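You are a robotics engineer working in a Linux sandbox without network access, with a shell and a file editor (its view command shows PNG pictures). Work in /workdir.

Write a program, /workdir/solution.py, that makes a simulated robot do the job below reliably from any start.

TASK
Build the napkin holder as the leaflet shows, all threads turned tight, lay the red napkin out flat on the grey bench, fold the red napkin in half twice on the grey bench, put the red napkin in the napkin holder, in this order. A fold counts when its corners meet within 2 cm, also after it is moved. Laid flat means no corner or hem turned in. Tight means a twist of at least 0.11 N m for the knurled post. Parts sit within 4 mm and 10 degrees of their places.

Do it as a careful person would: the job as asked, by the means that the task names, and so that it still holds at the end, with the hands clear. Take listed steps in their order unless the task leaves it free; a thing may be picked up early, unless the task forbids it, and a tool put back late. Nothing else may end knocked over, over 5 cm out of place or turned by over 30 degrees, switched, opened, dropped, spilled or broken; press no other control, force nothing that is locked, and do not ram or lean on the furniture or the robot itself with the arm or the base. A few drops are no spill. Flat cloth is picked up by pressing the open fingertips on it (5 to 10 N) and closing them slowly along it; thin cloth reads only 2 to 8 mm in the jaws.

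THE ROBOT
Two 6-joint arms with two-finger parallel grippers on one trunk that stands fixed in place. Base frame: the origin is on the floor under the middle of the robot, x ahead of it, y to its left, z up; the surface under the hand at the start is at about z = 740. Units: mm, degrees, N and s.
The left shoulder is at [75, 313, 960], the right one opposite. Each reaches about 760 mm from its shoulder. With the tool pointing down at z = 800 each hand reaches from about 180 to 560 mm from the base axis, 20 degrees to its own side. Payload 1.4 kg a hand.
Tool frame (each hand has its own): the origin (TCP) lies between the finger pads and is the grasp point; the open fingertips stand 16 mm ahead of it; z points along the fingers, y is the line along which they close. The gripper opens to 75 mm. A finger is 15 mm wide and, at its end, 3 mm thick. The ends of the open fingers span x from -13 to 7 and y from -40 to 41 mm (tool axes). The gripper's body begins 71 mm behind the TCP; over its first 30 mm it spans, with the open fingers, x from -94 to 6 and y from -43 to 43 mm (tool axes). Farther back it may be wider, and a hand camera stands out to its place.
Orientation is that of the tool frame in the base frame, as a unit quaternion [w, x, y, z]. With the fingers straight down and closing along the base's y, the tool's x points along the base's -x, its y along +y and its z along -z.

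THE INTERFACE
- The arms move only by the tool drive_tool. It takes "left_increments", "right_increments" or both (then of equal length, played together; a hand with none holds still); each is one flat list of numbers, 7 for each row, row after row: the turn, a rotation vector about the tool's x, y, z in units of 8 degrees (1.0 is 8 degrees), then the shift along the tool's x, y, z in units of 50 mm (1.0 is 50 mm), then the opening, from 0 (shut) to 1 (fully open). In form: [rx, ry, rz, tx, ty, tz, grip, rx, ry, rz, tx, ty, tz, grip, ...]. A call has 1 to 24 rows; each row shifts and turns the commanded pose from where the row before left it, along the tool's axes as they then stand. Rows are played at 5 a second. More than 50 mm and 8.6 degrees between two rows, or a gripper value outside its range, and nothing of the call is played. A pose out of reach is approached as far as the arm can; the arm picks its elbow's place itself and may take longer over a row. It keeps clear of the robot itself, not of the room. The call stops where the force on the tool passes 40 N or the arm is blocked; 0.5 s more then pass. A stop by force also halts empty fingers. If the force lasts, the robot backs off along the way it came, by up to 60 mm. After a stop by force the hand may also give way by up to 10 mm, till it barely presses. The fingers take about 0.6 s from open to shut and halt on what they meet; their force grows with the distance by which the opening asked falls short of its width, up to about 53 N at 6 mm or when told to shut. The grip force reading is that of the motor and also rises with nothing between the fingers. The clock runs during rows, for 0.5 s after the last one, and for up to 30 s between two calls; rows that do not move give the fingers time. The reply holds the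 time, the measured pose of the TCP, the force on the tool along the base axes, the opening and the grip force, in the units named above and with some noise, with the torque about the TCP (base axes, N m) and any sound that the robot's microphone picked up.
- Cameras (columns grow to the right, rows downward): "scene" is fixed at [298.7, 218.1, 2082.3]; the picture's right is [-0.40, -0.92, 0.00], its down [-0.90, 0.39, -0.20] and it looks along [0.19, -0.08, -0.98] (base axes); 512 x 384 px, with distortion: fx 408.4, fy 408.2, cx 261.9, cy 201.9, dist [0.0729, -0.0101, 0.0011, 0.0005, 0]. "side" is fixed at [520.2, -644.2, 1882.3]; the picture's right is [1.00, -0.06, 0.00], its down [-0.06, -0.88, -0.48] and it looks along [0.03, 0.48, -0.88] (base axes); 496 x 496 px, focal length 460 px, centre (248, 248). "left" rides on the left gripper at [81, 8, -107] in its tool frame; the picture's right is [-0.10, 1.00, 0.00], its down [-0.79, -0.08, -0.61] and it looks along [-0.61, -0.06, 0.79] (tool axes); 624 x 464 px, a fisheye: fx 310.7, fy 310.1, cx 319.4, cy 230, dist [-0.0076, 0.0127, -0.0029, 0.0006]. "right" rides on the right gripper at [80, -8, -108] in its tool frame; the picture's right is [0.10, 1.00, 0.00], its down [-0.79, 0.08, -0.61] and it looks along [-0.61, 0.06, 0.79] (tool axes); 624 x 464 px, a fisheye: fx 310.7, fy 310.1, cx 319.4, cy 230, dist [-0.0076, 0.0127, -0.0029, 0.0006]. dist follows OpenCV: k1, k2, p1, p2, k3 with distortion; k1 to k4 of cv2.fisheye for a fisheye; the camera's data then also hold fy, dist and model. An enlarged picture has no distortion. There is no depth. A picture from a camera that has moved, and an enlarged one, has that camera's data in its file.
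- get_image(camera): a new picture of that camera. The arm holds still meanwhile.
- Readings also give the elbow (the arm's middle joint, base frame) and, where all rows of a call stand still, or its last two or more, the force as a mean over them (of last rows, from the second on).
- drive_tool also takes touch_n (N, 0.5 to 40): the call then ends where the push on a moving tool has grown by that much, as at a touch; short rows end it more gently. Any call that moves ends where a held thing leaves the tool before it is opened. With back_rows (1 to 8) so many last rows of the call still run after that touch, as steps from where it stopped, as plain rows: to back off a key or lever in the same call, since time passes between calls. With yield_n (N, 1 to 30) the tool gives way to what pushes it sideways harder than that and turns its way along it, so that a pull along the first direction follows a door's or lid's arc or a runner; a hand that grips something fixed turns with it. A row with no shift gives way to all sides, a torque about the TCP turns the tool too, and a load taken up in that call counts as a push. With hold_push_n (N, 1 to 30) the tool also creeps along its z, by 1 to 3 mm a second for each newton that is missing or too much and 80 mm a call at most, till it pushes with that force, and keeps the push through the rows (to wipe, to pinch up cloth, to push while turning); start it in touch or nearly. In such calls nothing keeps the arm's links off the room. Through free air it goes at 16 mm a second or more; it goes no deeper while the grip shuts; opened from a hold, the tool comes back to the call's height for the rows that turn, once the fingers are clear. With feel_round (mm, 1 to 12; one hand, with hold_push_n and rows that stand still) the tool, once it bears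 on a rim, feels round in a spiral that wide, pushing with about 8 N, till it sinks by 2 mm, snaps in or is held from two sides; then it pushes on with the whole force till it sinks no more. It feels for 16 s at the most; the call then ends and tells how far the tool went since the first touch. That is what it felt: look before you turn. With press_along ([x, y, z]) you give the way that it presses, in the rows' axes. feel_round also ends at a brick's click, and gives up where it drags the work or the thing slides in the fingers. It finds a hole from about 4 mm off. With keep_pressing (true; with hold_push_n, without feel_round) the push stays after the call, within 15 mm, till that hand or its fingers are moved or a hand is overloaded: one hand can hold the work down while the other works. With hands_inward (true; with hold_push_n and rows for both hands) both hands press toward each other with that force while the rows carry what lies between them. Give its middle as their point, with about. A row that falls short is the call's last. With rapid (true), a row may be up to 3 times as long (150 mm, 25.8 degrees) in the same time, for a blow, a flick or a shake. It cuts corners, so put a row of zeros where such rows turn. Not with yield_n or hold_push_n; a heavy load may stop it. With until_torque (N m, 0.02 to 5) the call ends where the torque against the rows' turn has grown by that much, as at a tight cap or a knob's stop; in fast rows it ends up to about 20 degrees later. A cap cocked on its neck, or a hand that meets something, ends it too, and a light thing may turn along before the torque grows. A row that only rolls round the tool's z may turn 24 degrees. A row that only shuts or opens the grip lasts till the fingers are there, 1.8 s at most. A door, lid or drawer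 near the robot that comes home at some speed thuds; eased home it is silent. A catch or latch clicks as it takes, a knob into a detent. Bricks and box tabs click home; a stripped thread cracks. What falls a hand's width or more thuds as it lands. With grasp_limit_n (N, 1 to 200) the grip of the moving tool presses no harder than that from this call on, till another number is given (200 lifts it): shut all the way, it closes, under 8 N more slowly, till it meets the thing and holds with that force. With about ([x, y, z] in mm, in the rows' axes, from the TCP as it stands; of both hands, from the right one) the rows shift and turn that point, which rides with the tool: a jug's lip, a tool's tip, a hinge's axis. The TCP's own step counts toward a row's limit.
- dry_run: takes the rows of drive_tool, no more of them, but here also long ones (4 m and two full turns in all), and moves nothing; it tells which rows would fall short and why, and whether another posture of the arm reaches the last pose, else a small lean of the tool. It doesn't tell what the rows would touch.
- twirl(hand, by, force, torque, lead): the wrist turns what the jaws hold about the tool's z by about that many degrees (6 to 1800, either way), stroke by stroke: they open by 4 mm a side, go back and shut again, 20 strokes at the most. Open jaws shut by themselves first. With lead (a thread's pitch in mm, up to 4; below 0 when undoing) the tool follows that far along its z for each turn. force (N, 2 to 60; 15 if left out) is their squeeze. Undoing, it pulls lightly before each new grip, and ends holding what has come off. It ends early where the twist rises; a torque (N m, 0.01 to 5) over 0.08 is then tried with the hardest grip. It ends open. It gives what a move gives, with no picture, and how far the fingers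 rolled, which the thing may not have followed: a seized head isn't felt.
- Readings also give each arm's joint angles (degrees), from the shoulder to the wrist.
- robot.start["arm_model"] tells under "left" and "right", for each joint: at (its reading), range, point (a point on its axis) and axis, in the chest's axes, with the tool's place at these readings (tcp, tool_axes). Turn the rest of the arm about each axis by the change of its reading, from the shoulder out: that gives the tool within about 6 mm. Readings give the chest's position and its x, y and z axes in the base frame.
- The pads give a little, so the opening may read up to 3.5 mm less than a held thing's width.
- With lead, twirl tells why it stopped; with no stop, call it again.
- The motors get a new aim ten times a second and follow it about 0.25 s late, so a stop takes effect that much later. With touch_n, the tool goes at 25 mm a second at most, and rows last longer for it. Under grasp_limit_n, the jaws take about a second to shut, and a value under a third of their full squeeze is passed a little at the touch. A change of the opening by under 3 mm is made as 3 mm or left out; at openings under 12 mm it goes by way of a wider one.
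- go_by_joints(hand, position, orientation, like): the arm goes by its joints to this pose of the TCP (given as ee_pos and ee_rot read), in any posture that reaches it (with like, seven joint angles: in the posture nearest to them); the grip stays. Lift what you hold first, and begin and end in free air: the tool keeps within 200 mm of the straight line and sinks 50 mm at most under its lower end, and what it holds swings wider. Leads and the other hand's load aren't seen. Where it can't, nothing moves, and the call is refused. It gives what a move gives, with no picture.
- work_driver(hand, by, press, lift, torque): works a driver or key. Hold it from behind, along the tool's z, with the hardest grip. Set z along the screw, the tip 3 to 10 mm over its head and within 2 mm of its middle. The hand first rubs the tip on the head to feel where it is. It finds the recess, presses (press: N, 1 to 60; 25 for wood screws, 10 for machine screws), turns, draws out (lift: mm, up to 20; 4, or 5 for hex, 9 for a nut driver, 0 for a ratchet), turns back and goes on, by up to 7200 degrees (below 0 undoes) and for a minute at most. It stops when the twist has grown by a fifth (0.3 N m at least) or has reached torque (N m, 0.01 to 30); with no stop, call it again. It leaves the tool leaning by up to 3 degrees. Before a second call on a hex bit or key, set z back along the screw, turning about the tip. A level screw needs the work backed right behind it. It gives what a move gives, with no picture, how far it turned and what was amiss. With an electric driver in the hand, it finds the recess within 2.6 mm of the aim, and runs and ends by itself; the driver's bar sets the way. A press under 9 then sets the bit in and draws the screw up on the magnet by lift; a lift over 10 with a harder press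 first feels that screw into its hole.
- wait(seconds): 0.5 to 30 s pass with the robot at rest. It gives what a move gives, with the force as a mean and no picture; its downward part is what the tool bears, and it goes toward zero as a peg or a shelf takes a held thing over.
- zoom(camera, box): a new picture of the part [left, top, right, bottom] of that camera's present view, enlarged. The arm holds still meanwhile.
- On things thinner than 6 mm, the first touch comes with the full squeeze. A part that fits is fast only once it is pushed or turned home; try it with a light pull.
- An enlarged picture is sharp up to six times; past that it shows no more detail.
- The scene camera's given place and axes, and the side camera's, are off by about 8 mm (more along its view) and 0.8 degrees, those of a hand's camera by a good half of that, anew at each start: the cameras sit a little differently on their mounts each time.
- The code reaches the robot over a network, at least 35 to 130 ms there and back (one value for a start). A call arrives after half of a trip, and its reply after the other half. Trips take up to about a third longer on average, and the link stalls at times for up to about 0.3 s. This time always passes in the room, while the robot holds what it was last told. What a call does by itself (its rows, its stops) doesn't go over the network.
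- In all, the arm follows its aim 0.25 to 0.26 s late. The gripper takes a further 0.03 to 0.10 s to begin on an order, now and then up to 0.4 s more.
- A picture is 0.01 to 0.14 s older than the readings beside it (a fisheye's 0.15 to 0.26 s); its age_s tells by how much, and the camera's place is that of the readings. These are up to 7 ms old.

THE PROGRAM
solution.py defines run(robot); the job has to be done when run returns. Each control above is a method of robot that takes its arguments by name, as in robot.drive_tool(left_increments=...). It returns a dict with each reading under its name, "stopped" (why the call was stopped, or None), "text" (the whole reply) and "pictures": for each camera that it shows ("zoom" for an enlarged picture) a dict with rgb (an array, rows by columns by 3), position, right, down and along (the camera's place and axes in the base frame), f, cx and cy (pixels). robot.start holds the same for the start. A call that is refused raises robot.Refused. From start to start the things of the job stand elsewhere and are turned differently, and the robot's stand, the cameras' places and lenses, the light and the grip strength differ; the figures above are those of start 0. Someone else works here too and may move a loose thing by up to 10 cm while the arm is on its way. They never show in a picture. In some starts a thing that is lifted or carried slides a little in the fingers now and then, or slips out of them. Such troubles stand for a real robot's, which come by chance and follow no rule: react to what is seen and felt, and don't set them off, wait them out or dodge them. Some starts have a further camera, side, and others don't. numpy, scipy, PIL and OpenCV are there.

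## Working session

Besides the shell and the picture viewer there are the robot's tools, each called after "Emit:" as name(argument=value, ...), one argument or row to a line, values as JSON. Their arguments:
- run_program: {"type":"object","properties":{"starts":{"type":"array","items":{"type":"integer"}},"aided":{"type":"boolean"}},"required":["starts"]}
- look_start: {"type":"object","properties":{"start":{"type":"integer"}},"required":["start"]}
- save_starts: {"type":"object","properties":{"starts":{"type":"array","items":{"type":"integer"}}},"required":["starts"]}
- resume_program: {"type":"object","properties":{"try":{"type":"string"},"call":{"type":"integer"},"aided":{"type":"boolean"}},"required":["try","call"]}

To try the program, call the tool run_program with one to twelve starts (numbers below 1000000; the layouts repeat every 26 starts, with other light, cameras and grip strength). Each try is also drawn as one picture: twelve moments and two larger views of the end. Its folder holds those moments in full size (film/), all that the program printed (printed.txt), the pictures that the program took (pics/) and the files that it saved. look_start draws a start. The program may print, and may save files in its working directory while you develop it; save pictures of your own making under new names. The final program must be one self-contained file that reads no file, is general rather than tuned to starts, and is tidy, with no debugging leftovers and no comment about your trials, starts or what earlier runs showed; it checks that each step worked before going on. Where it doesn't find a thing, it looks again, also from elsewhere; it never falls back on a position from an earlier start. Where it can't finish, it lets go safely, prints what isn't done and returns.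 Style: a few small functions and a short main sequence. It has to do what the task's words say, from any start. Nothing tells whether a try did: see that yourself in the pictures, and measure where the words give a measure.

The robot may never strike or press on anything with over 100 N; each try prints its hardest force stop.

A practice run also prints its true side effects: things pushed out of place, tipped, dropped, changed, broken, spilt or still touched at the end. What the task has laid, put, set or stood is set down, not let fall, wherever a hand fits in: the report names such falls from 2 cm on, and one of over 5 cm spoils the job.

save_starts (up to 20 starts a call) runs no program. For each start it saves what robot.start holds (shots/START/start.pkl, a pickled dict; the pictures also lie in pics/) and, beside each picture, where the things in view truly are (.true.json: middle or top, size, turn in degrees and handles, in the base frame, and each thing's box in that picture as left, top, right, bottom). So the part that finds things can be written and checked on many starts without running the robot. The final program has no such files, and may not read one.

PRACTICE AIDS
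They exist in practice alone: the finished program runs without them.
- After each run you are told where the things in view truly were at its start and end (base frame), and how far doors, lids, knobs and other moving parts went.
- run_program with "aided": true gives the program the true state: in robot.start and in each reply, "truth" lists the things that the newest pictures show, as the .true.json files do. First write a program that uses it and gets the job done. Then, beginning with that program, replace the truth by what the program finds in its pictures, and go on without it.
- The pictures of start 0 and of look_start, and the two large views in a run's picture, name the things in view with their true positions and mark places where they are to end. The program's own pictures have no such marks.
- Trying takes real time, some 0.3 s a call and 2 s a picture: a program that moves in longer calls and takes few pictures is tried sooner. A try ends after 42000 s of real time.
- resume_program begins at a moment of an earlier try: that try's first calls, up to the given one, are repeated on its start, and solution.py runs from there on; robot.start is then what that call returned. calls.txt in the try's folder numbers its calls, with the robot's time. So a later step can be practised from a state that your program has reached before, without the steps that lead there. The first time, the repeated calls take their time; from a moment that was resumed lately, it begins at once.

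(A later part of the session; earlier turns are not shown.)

View /workdir/a.png

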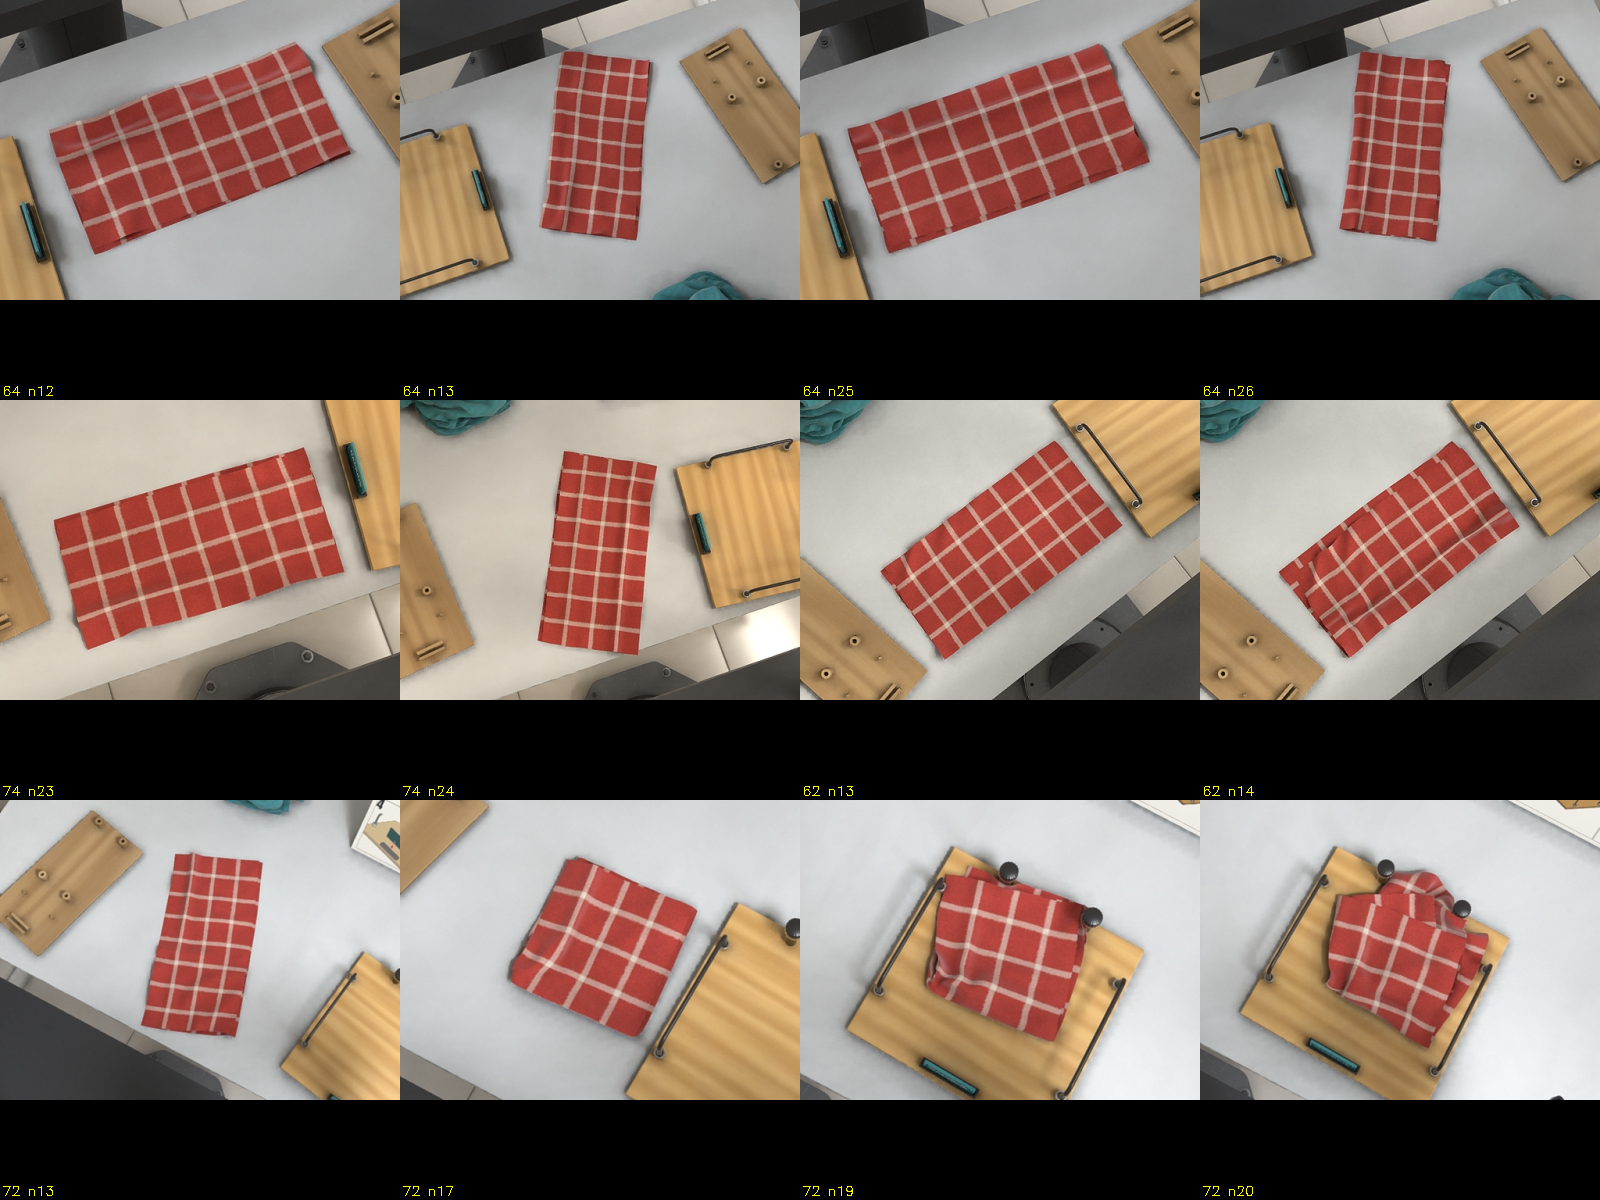

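```bash
cd /workdir; ls runs/168_start69 | head -12 | tr '\n' ' '; grep -n "def trace" -A10 dev/devtail.py | cut -c1-200; cat dev/t.sh; cd dev; ../py tr.py 168_start69 320 357 2>&1 | cut -c1-170
```

```text
calls.pkl calls.txt ck_105.pkl ck_119.pkl ck_214.pkl ck_232.pkl ck_332.pkl ck_357.pkl ck_364.pkl ck_418.pkl ck_437.pkl ck_477.pkl 92:def trace(sights, name):
93-    sights = sights if isinstance(sights, list) else [sights]
94-    for v in {id(s.view): s.view for s in sights}.values():
95-        im = v.rgb.copy()
96-        for s in sights:
97-            if s.view is not v: continue
98-            for u in v.pixels(s.contour(4.0)[0]): cv2.circle(im, tuple(int(a * 16) for a in u), 14, (255, 0, 255), -1, cv2.LINE_AA, 4)
99-            if len(s.rays):
100-                for u, o in zip(v.pixels(s.rays), np.abs(s.misses()) < 2.5 * s.noise): cv2.circle(im, tuple(int(a * 16) for a in u), 14, (0, 255, 0) if o else (255, 0, 0), -1, cv2.LINE_AA, 4)
101-        cv2.putText(im, f'{_tn[0]} {name}', (4, v.size[1] - 8), 0, 0.7, (255, 255, 0), 2)
102-        cv2.imwrite(f't{_tn[0]:03d}.jpg', im[..., ::-1]); print(f'   t{_tn[0]} {name}'); _tn[0] += 1
#!/bin/bash
# t.sh RUN cols size first last | RUN:n ... : montage of trace pictures
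python3 - "$@" <<'PY'
import sys,os; sys.path.insert(0,'/workdir/dev')
from util import *
import glob
cols,size=int(sys.argv[1]),int(sys.argv[2]); ims=[];lab=[]
for a in sys.argv[3:]:
    if '_start' in a: run=a; continue
    lo,_,hi=a.partition('-')
    for n in range(int(lo),int(hi or lo)+1):
        p=f'/workdir/runs/{run}/t{n:03d}.jpg'
        if not os.path.exists(p): continue
        im=np.array(Image.open(p).convert('RGB')); k=size/max(im.shape[:2]); ims.append(cv2.resize(im,None,fx=k,fy=k,interpolation=cv2.INTER_AREA)); lab.append(run.split('start')[1])
mont(ims,'/workdir/a.png',cols,1,lab)
PY
320 drive [1] | [469.4 448.  814.4] w19.6 g0 F[ 0. -0.  0.] | [ 202.3 -471.3  961. ] w33.3 g0 F[0. 0. 0.]  
321 drive [3] | [466.7 460.9 795.2] w19.6 g0 F[-1. -1.  0.] | [ 202.2 -471.3  961. ] w33.3 g0 F[1. 0. 1.]  
322 drive [1] | [465.6 463.7 789.5] w19.6 g0 F[ 2. -0.  1.] | [ 202.2 -471.3  961. ] w33.3 g0 F[ 1. -1.  0.]  
323 drive [1] | [468.6 463.8 791.4] w19.6 g0 F[-2.  0. -0.] | [ 202.2 -471.3  961. ] w33.3 g0 F[ 2. -1.  0.]  
324 drive [1] | [468.1 464.7 791.6] w19.6 g0 F[-4.  0.  0.] | [ 202.2 -471.2  961. ] w33.3 g0 F[ 1. -1.  1.]  
325 drive [2] | [468.3 465.6 792.5] w5.6 g59 F[-2.  0.  0.] | [ 202.1 -471.2  961. ] w33.3 g0 F[ 1. -1.  0.]  
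326 drive [21] | [474.1 459.9 842.7] w5.3 g58 F[-2.  1. -5.] | [ 202.1 -471.2  961. ] w33.3 g0 F[ 1. -0.  0.]  
330 drive [9] | [476.1 460.4 798.6] w5.3 g58 F[-6. -1.  4.] | [ 201.9 -471.1  960.9] w33.3 g0 F[ 1. -1.  0.]  
331 drive [2] | [476.7 460.5 799.7] w15.4 g0 F[0. 0. 0.] | [ 201.9 -471.1  960.9] w33.3 g0 F[ 1. -1.  0.]  
332 drive [1] | [467.6 439.6 824.6] w15.4 g0 F[-1.  1. -2.] | [ 201.9 -471.1  960.9] w33.3 g0 F[ 0. -1.  1.]  
333 drive [10] | [194.4 474.  948.2] w15.4 g0 F[-2. -4. -3.] | [ 201.8 -471.   960.9] w33.3 g0 F[ 1. -0.  0.]  
334 drive [3] | [199.5 469.4 964. ] w15.4 g0 F[-2. -2. -1.] | [ 201.8 -471.   960.9] w33.3 g0 F[ 1. -0. -1.]  
335 drive [3] | [199.7 469.5 963.9] w15.4 g0 F[-1. -1. -1.] | [ 201.8 -471.   960.9] w33.3 g0 F[ 1. -0.  0.]  
342 drive [10] | [479.7 412.2 852.3] w36.4 g0 F[ 1.  0. -0.] | [ 201.7 -471.1  960.9] w33.3 g0 F[ 1. -0.  0.]  
345 drive [2] | [474.4 445.  819.9] w20.2 g0 F[-3. -1.  0.] | [ 201.7 -470.9  960.9] w33.3 g0 F[ 0. -0.  0.]  
346 drive [1] | [474.4 445.1 814.7] w20.2 g0 F[-4.  0.  1.] | [ 201.6 -471.   960.9] w33.3 g0 F[1. 0. 0.]  
347 drive [3] | [473.6 460.3 795.1] w20.2 g0 F[ 1. -1.  0.] | [ 201.6 -471.   960.9] w33.3 g0 F[ 1. -0.  0.]  
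348 drive [1] | [471.1 462.2 791.7] w20.2 g0 F[-11.  -1.   1.] | [ 201.6 -471.   960.9] w33.3 g0 F[ 0. -1.  0.]  
349 drive [1] | [473.2 462.4 792.2] w20.2 g0 F[-5. -1.  1.] | [ 201.6 -471.   960.9] w33.3 g0 F[ 1. -2.  1.]  
350 drive [1] | [470.7 462.3 789.6] w20.2 g0 F[-12.   0.   0.] | [ 201.6 -471.   960.9] w33.3 g0 F[ 1. -1.  2.]  
351 drive [1] | [471.6 463.  791.1] w20.2 g0 F[-1.  0. -1.] | [ 201.6 -471.   960.9] w33.3 g0 F[ 1. -0. -0.]  
352 drive [2] | [471.7 463.1 792.5] w5.3 g59 F[-3.  0.  0.] | [ 201.6 -471.   960.9] w33.3 g0 F[ 1. -0.  0.]  
353 drive [21] | [479.8 458.8 844.6] w5.3 g59 F[ 4.  1. -5.] | [ 201.4 -471.   960.9] w33.3 g0 F[ 0. -0. -0.]  
```

```bash
cd /workdir/dev; sed -i 's#^python3 -#/workdir/py -#' t.sh; ./t.sh 4 460 168_start69 48 49 56 57 168_start60 54 55 56 60; sed -n 39,57p ../src/e_parts.py; sed -n 18,50p ../src/a_zshapes.py; ../py tr.py 168_start60 370 401 2>&1 | cut -c1-170
```

```text
def rail_wire():
    bend = np.radians(np.linspace(0, 90, 5))
    half = np.r_[[[0, SOCKET_Y, 0]], np.c_[0 * bend, SOCKET_Y - 14 + 14 * np.cos(bend), 42 + 14 * np.sin(bend)]]
    return np.r_[half, half[::-1] * [1, -1, 1]]


WIRE = rail_wire()


def rail_kind():
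    solids = [Solid(rod(a, b, 2.9, 10), "dark") for a, b in zip(WIRE, WIRE[1:])]
    hulls = [(shift(z=56), (0, 76, 0), 3)] + [(shift(y=y, z=27), (0, 0, 24), 3) for y in (-SOCKET_Y, SOCKET_Y)]
    grips = [g for y in (-52, 52) for g in grips_along(shift(y=y, z=56), 6, (0, 20, -20, 40, -40), (0, 20, -20, 35, -35, 50, -50))]
    grips += [g for y in (-52, 52, -62, 62, -26, 26, 0) for g in grips_along(shift(y=y, z=56), 6, (90, -90, 70, -70, 110, -110), (0, 20, -20, 35, -35), 13)]
    last = grips_along(shift(z=56), 6, (0, 7, -7, 14, -14), (0, 15, -15, 30, -30, 42, -42))
    rests = [shift(z=3) @ turn(Y, 90) @ shift(z=-28)]
    return Kind("rail", solids, hulls, grips, last, (0, 180), rests, SOCKET_TOP - HOLDER_TOP)


HOLDER_HALF, HOLDER_TOP = 142.0, 12.0
BOARD_HALF, BOARD_TOP = np.array([75.0, 150.0]), 9.0
SOCKET_X, SOCKET_Y, SOCKET_TOP = 131.0, 81.0, 25.0
STUD_X, STUD_Y, STUD_TOP = 60.0, 131.0, 22.0
SLOT_Y, SLOT_TOP = -130.5, 25.0

HOLDER = ([Solid(box((-HOLDER_HALF, HOLDER_HALF), (-HOLDER_HALF, HOLDER_HALF), (4, HOLDER_TOP)), "wood", hides=False),
           Solid(box((-40, 40), (SLOT_Y - 6.5, SLOT_Y + 6.5), (HOLDER_TOP, SLOT_TOP)), "dark")]
          + [Solid(rod((x, y, HOLDER_TOP), (x, y, SOCKET_TOP), 8, 8))
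             for x in (-SOCKET_X, SOCKET_X) for y in (-SOCKET_Y, SOCKET_Y)])
STUDS = [Solid(np.r_[rod((x, STUD_Y, HOLDER_TOP), (x, STUD_Y, STUD_TOP - 1), 3), rod((x, STUD_Y, STUD_TOP - 1), (x, STUD_Y, STUD_TOP), 2)], "metal")
         for x in (-STUD_X, STUD_X)]
RIMS = [Solid(rod((x, y, SOCKET_TOP - 0.3), (x, y, SOCKET_TOP), 6.8), "metal") for x in (-SOCKET_X, SOCKET_X) for y in (-SOCKET_Y, SOCKET_Y)]
BOARD = [Solid(box((-BOARD_HALF[0], BOARD_HALF[0]), (-BOARD_HALF[1], BOARD_HALF[1]), (0, BOARD_TOP)), "wood", hides=False)]
BOARD += [Solid(rod((x, y, BOARD_TOP), (x, y, 31), 9, 8)) for x in (-35, 35) for y in (-22, 140)]
BOARD += [Solid(box((-24, 24), (-135, -121), (BOARD_TOP, 22)))]


class Block:
    """An obstacle: a box about a pose, grown by a radius."""

    def __init__(self, centre, half, radius=0.0):
        self.back, self.half, self.radius = inv(centre), np.asarray(half, float), radius
        self.centre, self.reach = at(centre), norm(self.half) + radius

    def distance(self, points):
        over = np.abs(carry(self.back, points)) - self.half
        return norm(np.maximum(over, 0)) + np.minimum(over.max(-1), 0) - self.radius


def capsule(a, b, radius):
    a, b = np.asarray(a, float), np.asarray(b, float)
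    return Block(frame((a + b) / 2, b - a, np.eye(3)[np.abs(b - a).argmin()]), (0, 0, norm(b - a) / 2), radius)
371 drive [24] | [360.6 -18.3 969.9] w4.6 g56 F[ 3. -2.  1.] | [ 200.2 -472.4  963.8] w33.5 g0 F[ 1. -0. -0.]  
372 drive [7] | [314.2 -58.  894.7] w4.6 g56 F[0. 0. 2.] | [ 200.2 -472.4  963.9] w33.5 g0 F[1. 0. 0.]  
376 drive [24] | [307.1 444.6 959.7] w4.6 g56 F[-2. -1. -3.] | [ 200.2 -472.4  963.8] w33.5 g0 F[ 1. -1. -0.]  
377 drive [8] | [195.  470.6 965.1] w4.6 g56 F[ 0.  1. -0.] | [ 200.2 -472.4  963.8] w33.5 g0 F[ 0.  0. -0.]  
378 drive [3] | [194.9 470.6 965.1] w4.6 g56 F[1. 1. 0.] | [ 200.2 -472.4  963.8] w33.5 g0 F[ 0.  0. -0.]  
385 drive [23] | [387.4 -59.8 892.9] w4.6 g56 F[ 0. -4. -2.] | [ 200.2 -472.5  963.9] w33.5 g0 F[-0.  0.  0.]  
388 drive [19] | [387.  -60.2 892.9] w4.6 g56 F[ 0.  0. -1.] | [371.5 -26.6 940.5] w38.3 g0 F[-2. -2. -1.]  
391 drive [2] | [387.1 -60.2 892.9] w4.6 g56 F[-1.  1.  0.] | [376.5 -28.1 894.5] w18.4 g0 F[2. 6. 2.]  
392 drive [1] | [387.1 -60.2 892.9] w4.6 g56 F[-0.  1.  1.] | [378.5 -27.3 891.8] w18.4 g0 F[-4. -7. -1.]  
393 drive [3] | [387.1 -60.2 893. ] w4.6 g56 F[-0.  1. -0.] | [388.4 -31.2 868.3] w18.4 g0 F[-0. -1.  2.]  
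394 drive [1] | [387.1 -60.2 893. ] w4.6 g56 F[-0.  0.  0.] | [387.2 -31.7 865.7] w18.4 g0 F[-1. -0.  0.]  
395 drive [1] | [387.1 -60.3 893. ] w4.6 g56 F[ 0.  1. -0.] | [387.7 -31.5 866.3] w18.4 g0 F[2. 3. 0.]  
396 drive [1] | [387.1 -60.3 893. ] w4.6 g56 F[ 0.  2. -0.] | [387.8 -33.  864.6] w18.4 g0 F[0. 3. 0.]  
397 drive [1] | [387.1 -60.3 893. ] w4.6 g56 F[-0.  2. -1.] | [387.4 -33.  864.7] w18.4 g0 F[ 0.  0. -0.]  
398 drive [2] | [387.  -60.3 893. ] w4.6 g56 F[-0.  1. -0.] | [388.1 -32.3 865. ] w4.3 g57 F[2. 3. 0.]  
399 drive [2] | [387.1 -60.6 893.3] w14.6 g0 F[-0. -0. -0.] | [388.1 -32.4 864.9] w4.3 g56 F[1. 2. 0.]  
400 drive [2] | [339.2 -59.5 905.1] w14.6 g0 F[ 2. -5. -3.] | [388.1 -32.4 864.9] w4.3 g56 F[ 2.  1. -0.]  
401 drive [19] | [339.3 -59.  905.2] w14.6 g0 F[ 0. -1. -0.] | [ 201.2 -473.6  963.3] w4.3 g55 F[ 2. -1. -1.]  
```

View /workdir/a.png

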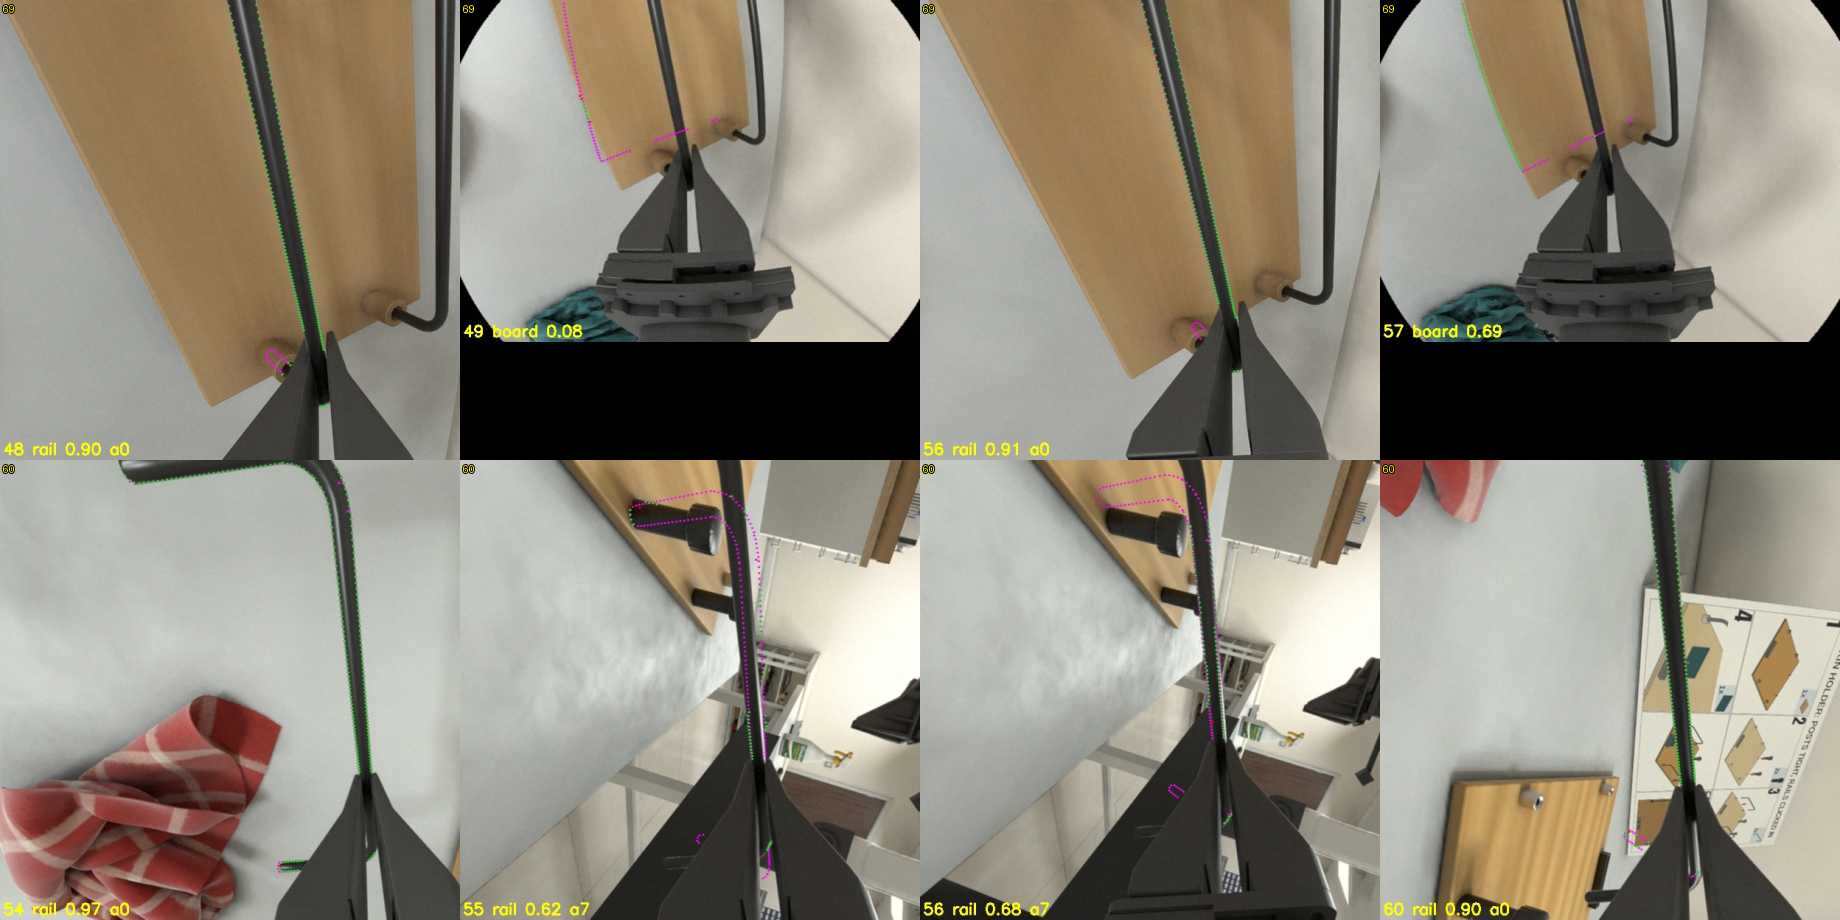

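```bash
cd /workdir; sed -n 43,100p src/b_robot.py; sed -n 162,179p src/b_robot.py; cd dev; cat > d60.py <<'EOF'
from fake import *
room=setup('168_start60',400); h=room.rig.left; goal=park_pose(room,h)
print(h.aim.round(2),h.joints(h.aim).round(),h.slack(h.aim),h.slack(h.pose),room.clearance(h,[h.aim,goal]),room.clearance(h,[h.aim,goal],other=False))
for name,by in (('up',50*Z),('aside',110*Y+40*Z),('back',-80*h.aim[:3,2])):
    p=h.line(moved(h.aim,by),15); print(name,h.slack(p).round(),room.clearance(h,p).round(),room.clearance(h,p,other=False).round())
p=h.arc(goal); print(np.array([at(q) for q in p]).round()[:8],room.clearance(h,p).round())
EOF
../py d60.py
```

```text
    def joints(self, tools):
        """Motor angles for one or many true poses."""
        tools = np.array(tools)
        tools[..., :3, 3] -= self.base
        return inverse(self.side, tools) - self.offsets

    def slack(self, tools):
        return joint_slack(self.joints(tools))

    @property
    def pose(self):
        return self.true(self.read)

    @property
    def aim(self):
        return self.true(self.command)

    def line(self, goal, step=45.0, start=None):
        """Poses along the straight way to the goal."""
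        start = self.aim if start is None else start
        length, angle = apart(start, goal)
        count = int(max(1, np.ceil(length / step), np.ceil(angle / 7.5)))
        return [blend(start, goal, (i + 1) / count) for i in range(count)]

    def arc(self, goal, start=None):
        """Poses along the way on which all joints turn evenly."""
        start = self.aim if start is None else start
        q0, q1 = self.joints(start), self.joints(goal)
        count = max(2, int(np.abs(q1 - q0).max() / 7))
        while True:
            path = [moved(forward(self.side, q + self.offsets), self.base) for q in np.linspace(q0, q1, count + 1)]
            steps = np.array([apart(a, b) for a, b in zip(path, path[1:])]).max(0) / [45, 7.5]
            if steps.max() <= 1:
                return path[1:]
            count = max(count + 1, int(count * steps.max()))

    def commands(self, tools):
        """The commanded pose as it stands, and as it has to be for each of some true poses."""
        require(self.slack(tools).min() > -8, f"the {self.name} hand cannot reach {at(tools[-1]).round()}")
        return [self.command, *self.motors(np.array(tools))]

    def command_after(self, commands, reply):
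        """Where a call leaves the commanded pose: after a stop, at the measured one; after a row that fell short, as far on as the rows got."""
        short = re.search(r"(\w+) hand out of reach.*?\(row (\d+):.*?short by ([\d.]+) mm and ([\d.]+) deg", reply["text"])
        if reply["stopped"] or not short and "hand out of reach" in reply["text"]:
            return self.read.copy()
        if not short:
            return commands[-1]
        before, goal = commands[int(short[2]) - 1:][:2]
        lack, step = np.array([(float(short[3]), float(short[4])), apart(before, goal)]) * (1, 3)
        return blend(goal, before, min(1.0, lack @ step / (step @ step + 1e-6)) * (short[1] == self.name))

    def catch_up(self, leeway=(28, 6)):
        """In free air, take the measured pose for the commanded one, if they are farther apart than soft joints explain."""
        if np.any(np.array(apart(self.command, self.read)) > leeway):
            self.command = self.read.copy()

    def follow(self, poses, opening=None, **options):
    def drive(self, paths, **options):
        """Play (pose, opening) pairs for one or both hands; returns why they were cut short, if they were."""
        count = max(len(path) for path in paths.values())
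        paths = {hand: [(hand.aim, None)] + path + path[-1:] * (count - len(path)) for hand, path in paths.items()}
        longest = np.array([47.0, 8.1]) * (3 if options.get("rapid") else 1)
        cuts = np.max([[np.ceil(apart(a, b) / longest + 1e-6).max() for (a, _), (b, _) in zip(path, path[1:])] for path in paths.values()], 0)
        paths = {hand: [(blend(a, b, (i + 1) / n), opening) for (a, _), (b, opening), n in zip(path, path[1:], cuts) for i in range(int(n))]
                 for hand, path in paths.items()}
        for first in range(0, int(cuts.sum()), 24):
            commands = {hand: hand.commands([tool for tool, _ in path[first:first + 24]]) for hand, path in paths.items()}
            openings = {hand: [opening for _, opening in path[first:first + 24]] for hand, path in paths.items()}
            reply = self.update(self.robot.drive_tool(**{hand.name + "_increments": increments(commands[hand], openings[hand]) for hand in paths}, **options))
            for hand in paths:
                hand.command, hand.opening = hand.command_after(commands[hand], reply), openings[hand][-1]
            if reply["stopped"] or "hand out of reach" in reply["text"]:
                return reply["stopped"] or "out of reach"
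        return None

[[ -0.07   0.25   0.97 327.45]
 [  0.97   0.26  -0.   -60.33]
 [ -0.25   0.93  -0.26 915.02]
 [  0.     0.     0.     1.  ]] [ 75.  36. 104.  -6. 161. -33.] 17.22571055351503 17.362822086166716 [ 5.58 74.26] [47.36 74.26]
up [17. 17. 17. 17.] [ -1.  -7. -11. -15.] [53. 60. 67. 66.]
aside [18. 18. 18. 19. 19. 20. 20. 21.] [ 10.   2.  -3.  -2.   0.  -4.  -6. -11.] [50. 49. 41. 34. 28. 23. 20. 18.]
back [16. 15. 14. 13. 12. 12.] [ 5.  6.  8.  9. 10. 11.] [47. 45. 42. 36. 30. 25.]
[[359. -34. 917.]
 [387.  -4. 919.]
 [411.  29. 920.]
 [431.  64. 921.]
 [446. 101. 923.]
 [457. 138. 924.]
 [463. 177. 925.]
 [465. 214. 926.]] [-18. -37. -49. -51. -69. -95. -99. -76. -44.  -9.  27.  62.  96. 128. 128. 119. 110. 101.  93.  86.  79.  74.]
```

```bash
cd /workdir; ls; wc -l src/*.py
```

```text
a.png
b.png
build.py
cache
ck.txt
dev
dog.sh
hot.sh
old
pics
py
runs
shots
solution.py
src
src_bak_0110
src_bak_0830
src_bak_1130
src_bak_1340
src_bak_2000
src_bak_2015
src_bak_2210
src_bak_lap
st.sh
start0
tests
   241 src/a_geometry.py
   161 src/a_vision.py
    65 src/a_zshapes.py
   207 src/b_robot.py
   207 src/c_plan.py
   205 src/d_survey.py
   331 src/e_parts.py
   676 src/f_assemble.py
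   181 src/g_cloth.py
   419 src/h_handling.py
   402 src/i_napkin.py
  3095 total
```

```bash
cd /workdir; cat src/c_plan.py
```

```text
# ---------------------------------------------------------------- the room, and ways through it

TRUNK = [Block(shift(0, 0, 822), (148, 420, 22), 21), Block(shift(0, 0, 1000), (0, 0, 600), 45)]
TRUNK += [Block(shift(60, y, 900), (0, 0, 80), 68) for y in (-300, 300)]
# Balls on the forearm, the wrist and the tool, which the robot keeps from those of its other arm.
GUARDS = [np.array([(215, 0, 45, 45)]), np.array([(72, 0, -82, 33), (70, 0, -52, 31), (4, 0, -10, 48)]),
          np.array([(-92, -33, -74, 12), (-92, 0, -74, 12), (-92, 33, -74, 12), (-2, 0, -15, 33), (-44, 0, -153, 33), (92, 0, -121, 10)])]


class Room:
    """What is known of the bench and the things on it."""

    def __init__(self, robot):
        self.rig = Rig(robot)
        self.bench = self.holder = self.board = None
        self.parts, self.heap, self.clutter = [], [], []
        self.mishaps, self.chance = 0, np.random.default_rng(0)

    def whims(self, shape):
        """Random additions to the scores of plans, so that after mishaps other plans get their turn."""
        return self.chance.normal(0, min(self.mishaps, 4), shape)

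    def fixtures(self):
        """The bench, and walls that may stand beside and behind it."""
        x, y = BENCH_SIZE / 2
        return [Block(self.bench @ shift(z=-200), (x, y, 200)), Block(self.bench @ shift(y=y + 215), (2000, 200, 2000)),
                Block(self.bench @ shift(x=x + 200), (200, 2000, 2000))]

    def obstacles(self, without=()):
        blocks = self.fixtures() + self.heap + self.clutter
        if self.holder is not None:
            blocks += [Block(self.holder, (HOLDER_HALF, HOLDER_HALF, HOLDER_TOP)), Block(self.board, (*BOARD_HALF, BOARD_TOP))]
            blocks += [capsule(*carry(self.board, [(x, y, 5), (x, y, 24)]), 8) for x in (-35, 35) for y in (-22, 140)]
            blocks += [capsule(*carry(self.holder, [(x, y, 5), (x, y, SOCKET_TOP - 6)]), 7)
                       for x in (-SOCKET_X, SOCKET_X) for y in (-SOCKET_Y, SOCKET_Y)]
            blocks += [Block(self.holder @ shift(y=SLOT_Y), (39, 6, SLOT_TOP)), Block(self.board @ shift(y=-128), (24, 7, 22))]
            blocks += [Block(self.holder @ shift(x, STUD_Y), (0, 0, STUD_TOP - 3), 3) for x in (-STUD_X, STUD_X)]
            blocks += [Block(self.board @ shift(x, -75), (2, 2, 18), 3) for x in (-41, 41)]
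        for part in self.parts:
            if part not in without and part.pose is not None:
                blocks += part.blocks()
        return blocks

    def clearance(self, hand, tools, width=None, without=(), other=None, load=True):
        """For each tool pose, the least distance from the hand and its load to anything else."""
        tools = np.asarray(tools).reshape(-1, 4, 4)
        balls = hand_balls(hand.opening if width is None else width)
        if hand.part is not None and load:
            balls = np.r_[balls, place_balls(hand.grasp, hand.part.balls)]
        points, least = place_balls(tools, balls)[..., :3], trunk_gap(hand, tools, balls)
        for block in self.obstacles([*without, hand.part]):
            near = norm(tools[:, :3, 3] - block.centre) < block.reach + 340
            if near.any():
                least[near] = np.minimum(least[near], (block.distance(points[near]) - balls[:, 3]).min(1))
        partner = self.rig.other(hand)
        if other is not False:
            theirs = arm_balls(partner, partner.aim if other is None else other) + [0, 0, 0, 20]
            theirs = theirs[theirs[:, 3] > 29]
            least = np.minimum(least, (norm(points[:, balls[:, 3] > 9, None] - theirs[:, :3])
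                                       - balls[balls[:, 3] > 9, 3:] - theirs[:, 3]).min((1, 2)))
        return least


def place_balls(poses, balls):
    """Balls carried by one or many poses."""
    centres = balls[:, :3] @ np.swapaxes(poses[..., :3, :3], -1, -2) + poses[..., None, :3, 3]
    return np.concatenate([centres, np.broadcast_to(balls[:, 3:], (*centres.shape[:-1], 1))], -1)


def trunk_gap(hand, tools, balls):
    """The room left to the robot's own trunk, which it keeps clear of by its motors' readings."""
    points = place_balls(hand.motors(tools), balls)[..., :3]
    return np.min([block.distance(points) - balls[:, 3] for block in TRUNK], (0, -1))


def ball_gap(a, b):
    """The least distance from one or many sets of balls to another."""
    return (norm(a[..., None, :3] - b[:, :3]) - a[..., None, 3] - b[:, 3]).min((-1, -2))


def arm_balls(hand, tool, width=None):
    upper, fore, wrist, _ = arm_frames(hand.side, hand.joints(tool))
    links = np.r_[np.linspace(at(upper), at(fore), 5), np.linspace(at(fore), at(wrist), 5)]
    return np.r_[place_balls(tool, hand_balls(hand.opening if width is None else width)), np.c_[links, np.full(10, 64.0)]]


def arms_apart(tools):
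    """The least gap between the two arms at a pose for each: in truth, and as the robot reckons it from its motors."""
    a, b = (arm_balls(hand, tool, 42.0) for hand, tool in tools.items())
    guards = [np.concatenate([*map(place_balls, arm_frames(hand.side, hand.joints(tool))[1:], GUARDS)]) for hand, tool in tools.items()]
    return min(ball_gap(a[a[:, 3] > 7], b[b[:, 3] > 7]), ball_gap(*guards))


def gap_to_partner(hand, tool):
    partner = hand.rig.other(hand)
    return arms_apart({hand: tool, partner: partner.aim})


def route(room, hand, goal, margin):
    """A free way through the air to the goal, as poses."""
    start = hand.aim
    ends = room.clearance(hand, [start, goal])
    best, best_gap = None, -np.inf
    aside, inward, chance = hand.side * 110 * Y + 40 * Z, 60 * Z - 180 * X, room.chance
    ways = [(0, 0, 0), (50 * Z, 50 * Z, 0), (0, 90 * Z, 0), (90 * Z, 0, 0), (110 * Z, 110 * Z, 0), (0, aside, 0), (aside, 0, 0), (aside, aside, 0),
            (-80 * start[:3, 2], 0, 0), (0, -80 * goal[:3, 2], 0), (-80 * start[:3, 2], -80 * goal[:3, 2], 0), (60 * Z, 60 * Z, 1), (0, 0, 1)]
    ways += [(inward, 0, 0), (0, inward, 0), (inward, 0, 1), (0, inward, 1)]
    ways += [(chance.normal(aside / 3, 60) * (i % 3 != 0), chance.normal(aside / 3, 60) * (i % 3 != 1), i % 2) for i in range(90)]
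    for leave, arrive, by_home in ways:
        stops = [moved(start, leave), *[rest_pose(hand)] * by_home, moved(goal, arrive)]
        if np.any(hand.slack(stops) < np.minimum(0.5, hand.slack([start, *[start] * by_home, goal]) - 0.1)):
            continue
        path = hand.line(stops[0]) if np.any(leave) else []
        for a, b in zip(stops, stops[1:]):
            path += hand.arc(b, a)
        path += hand.line(goal, start=stops[-1]) if np.any(arrive) else []
        dense = [blend(a, b, share) for a, b in zip([start] + path, path) for share in (0.5, 1.0)]
        gone = np.array([[apart(p, end)[0] for end in (start, goal)] for p in dense])
        wanted = np.minimum(margin, (ends - 2 + 0.15 * gone).min(1))
        gap = (room.clearance(hand, dense) - wanted).min()
        if gap > best_gap:
            best, best_gap = path, gap
        if gap >= 0:
            break
    if best_gap < 4 - margin:
        raise Mishap(f"no free way for the {hand.name} hand to {at(goal).round()}")
    return best


def travel(room, hand, goal, opening=None):
    """Move a hand through the air; where it is held up, it gives way and tries a wider one."""
    hand.catch_up()
    for margin in (12, 30, 50):
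        path = route(room, hand, goal, margin)
        halted = hand.follow(path + path[-1:], opening)
        if np.all(np.array(apart(hand.pose, goal)) < np.array((9, 2.2)) * (1 if margin == 12 else 1.6)):
            return
        if halted:
            give_way(room, hand)
        else:
            hand.catch_up(0)
    raise Mishap(f"the {hand.name} hand is blocked")


def give_way(room, hand):
    """Shift a hand a little, to where it has more room."""
    def merit(tools):
        return np.minimum(room.clearance(hand, tools), 10 * hand.slack(tools)).sum() + min(gap_to_partner(hand, tools[-1]), 80)

    ways = unit(room.chance.normal(size=(40, 3)))
    hand.follow(list(max(([moved(hand.aim, far * way) for far in (15, 30, 45)] for way in ways), key=merit)))


def rest_pose(hand):
    return shift(290, 340 * hand.side, 960) @ DOWN


def park_pose(room, hand):
    """A pose far to the hand's own side, clear of the walls."""
    for y, yaw in ((470, 30), (470, 0), (445, 0), (420, 0), (395, 0), (370, 0)):
        tool = shift(200, y * hand.side, 980) @ turn(Z, yaw * hand.side) @ DOWN
        balls = place_balls(tool, hand_balls(JAW_SPAN))
        if min((wall.distance(balls[:, :3]) - balls[:, 3]).min() for wall in room.fixtures()) > 20:
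            break
    return tool


def park(room, *hands):
    """Move hands out of the scene camera's way."""
    for hand in hands:
        if apart(hand.aim, park_pose(room, hand))[0] > 15:
            travel(room, hand, park_pose(room, hand))


def attitudes(tilts=(0, 15, 30, 45), step=15):
    """Tool orientations that lean from straight down by the given angles."""
    leans = [np.eye(4)] * (0 in tilts) + [turn(turn(Z, a)[:3, 0], t) for t in tilts if t for a in range(0, 360, 30)]
    return np.array([lean @ turn(Z, yaw) @ DOWN for lean in leans for yaw in range(0, 360, step)])


ATTITUDES = attitudes((0, 15, 30, 45, 60, 75))


def lookouts(room, hand, point, distances, lowest=850.0, gaze=(-0.3, 0, 1)):
    """Free, reachable tool poses whose camera has the point in the open part of its picture."""
    tools = np.concatenate([ATTITUDES] * len(distances))
    sight = np.repeat(distances, len(ATTITUDES))[:, None] * unit(gaze) + at(hand.mount)
    tools[:, :3, 3] = point - np.einsum("nij,nj->ni", tools[:, :3, :3], sight)
    tools = tools[(hand.slack(tools) > 5) & (tools[:, 2, 3] > lowest)]
    return tools[room.clearance(hand, tools, JAW_SPAN if hand.part is None else None) > 25] if len(tools) else tools


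def gaze_of(hand, tools, point):
    return unit(point - (tools @ hand.mount)[..., :3, 3])


def look_at(room, hand, point, distance, along=-Z, lowest=850.0):
    """Move a hand's camera so that it sees the point along about the given direction."""
    for stretch in (1.0, 1.3, 1.7, 2.3):
        tools = lookouts(room, hand, point, [distance * stretch], lowest)
        if len(tools):
            effort = np.abs(hand.joints(tools) - hand.joints(hand.aim)).sum(1)
            travel(room, hand, tools[np.argmax(gaze_of(hand, tools, point) @ unit(along) - effort / 1500)])
            return hand.picture()
    raise Mishap(f"the {hand.name} hand cannot look at {point.round()}")
```

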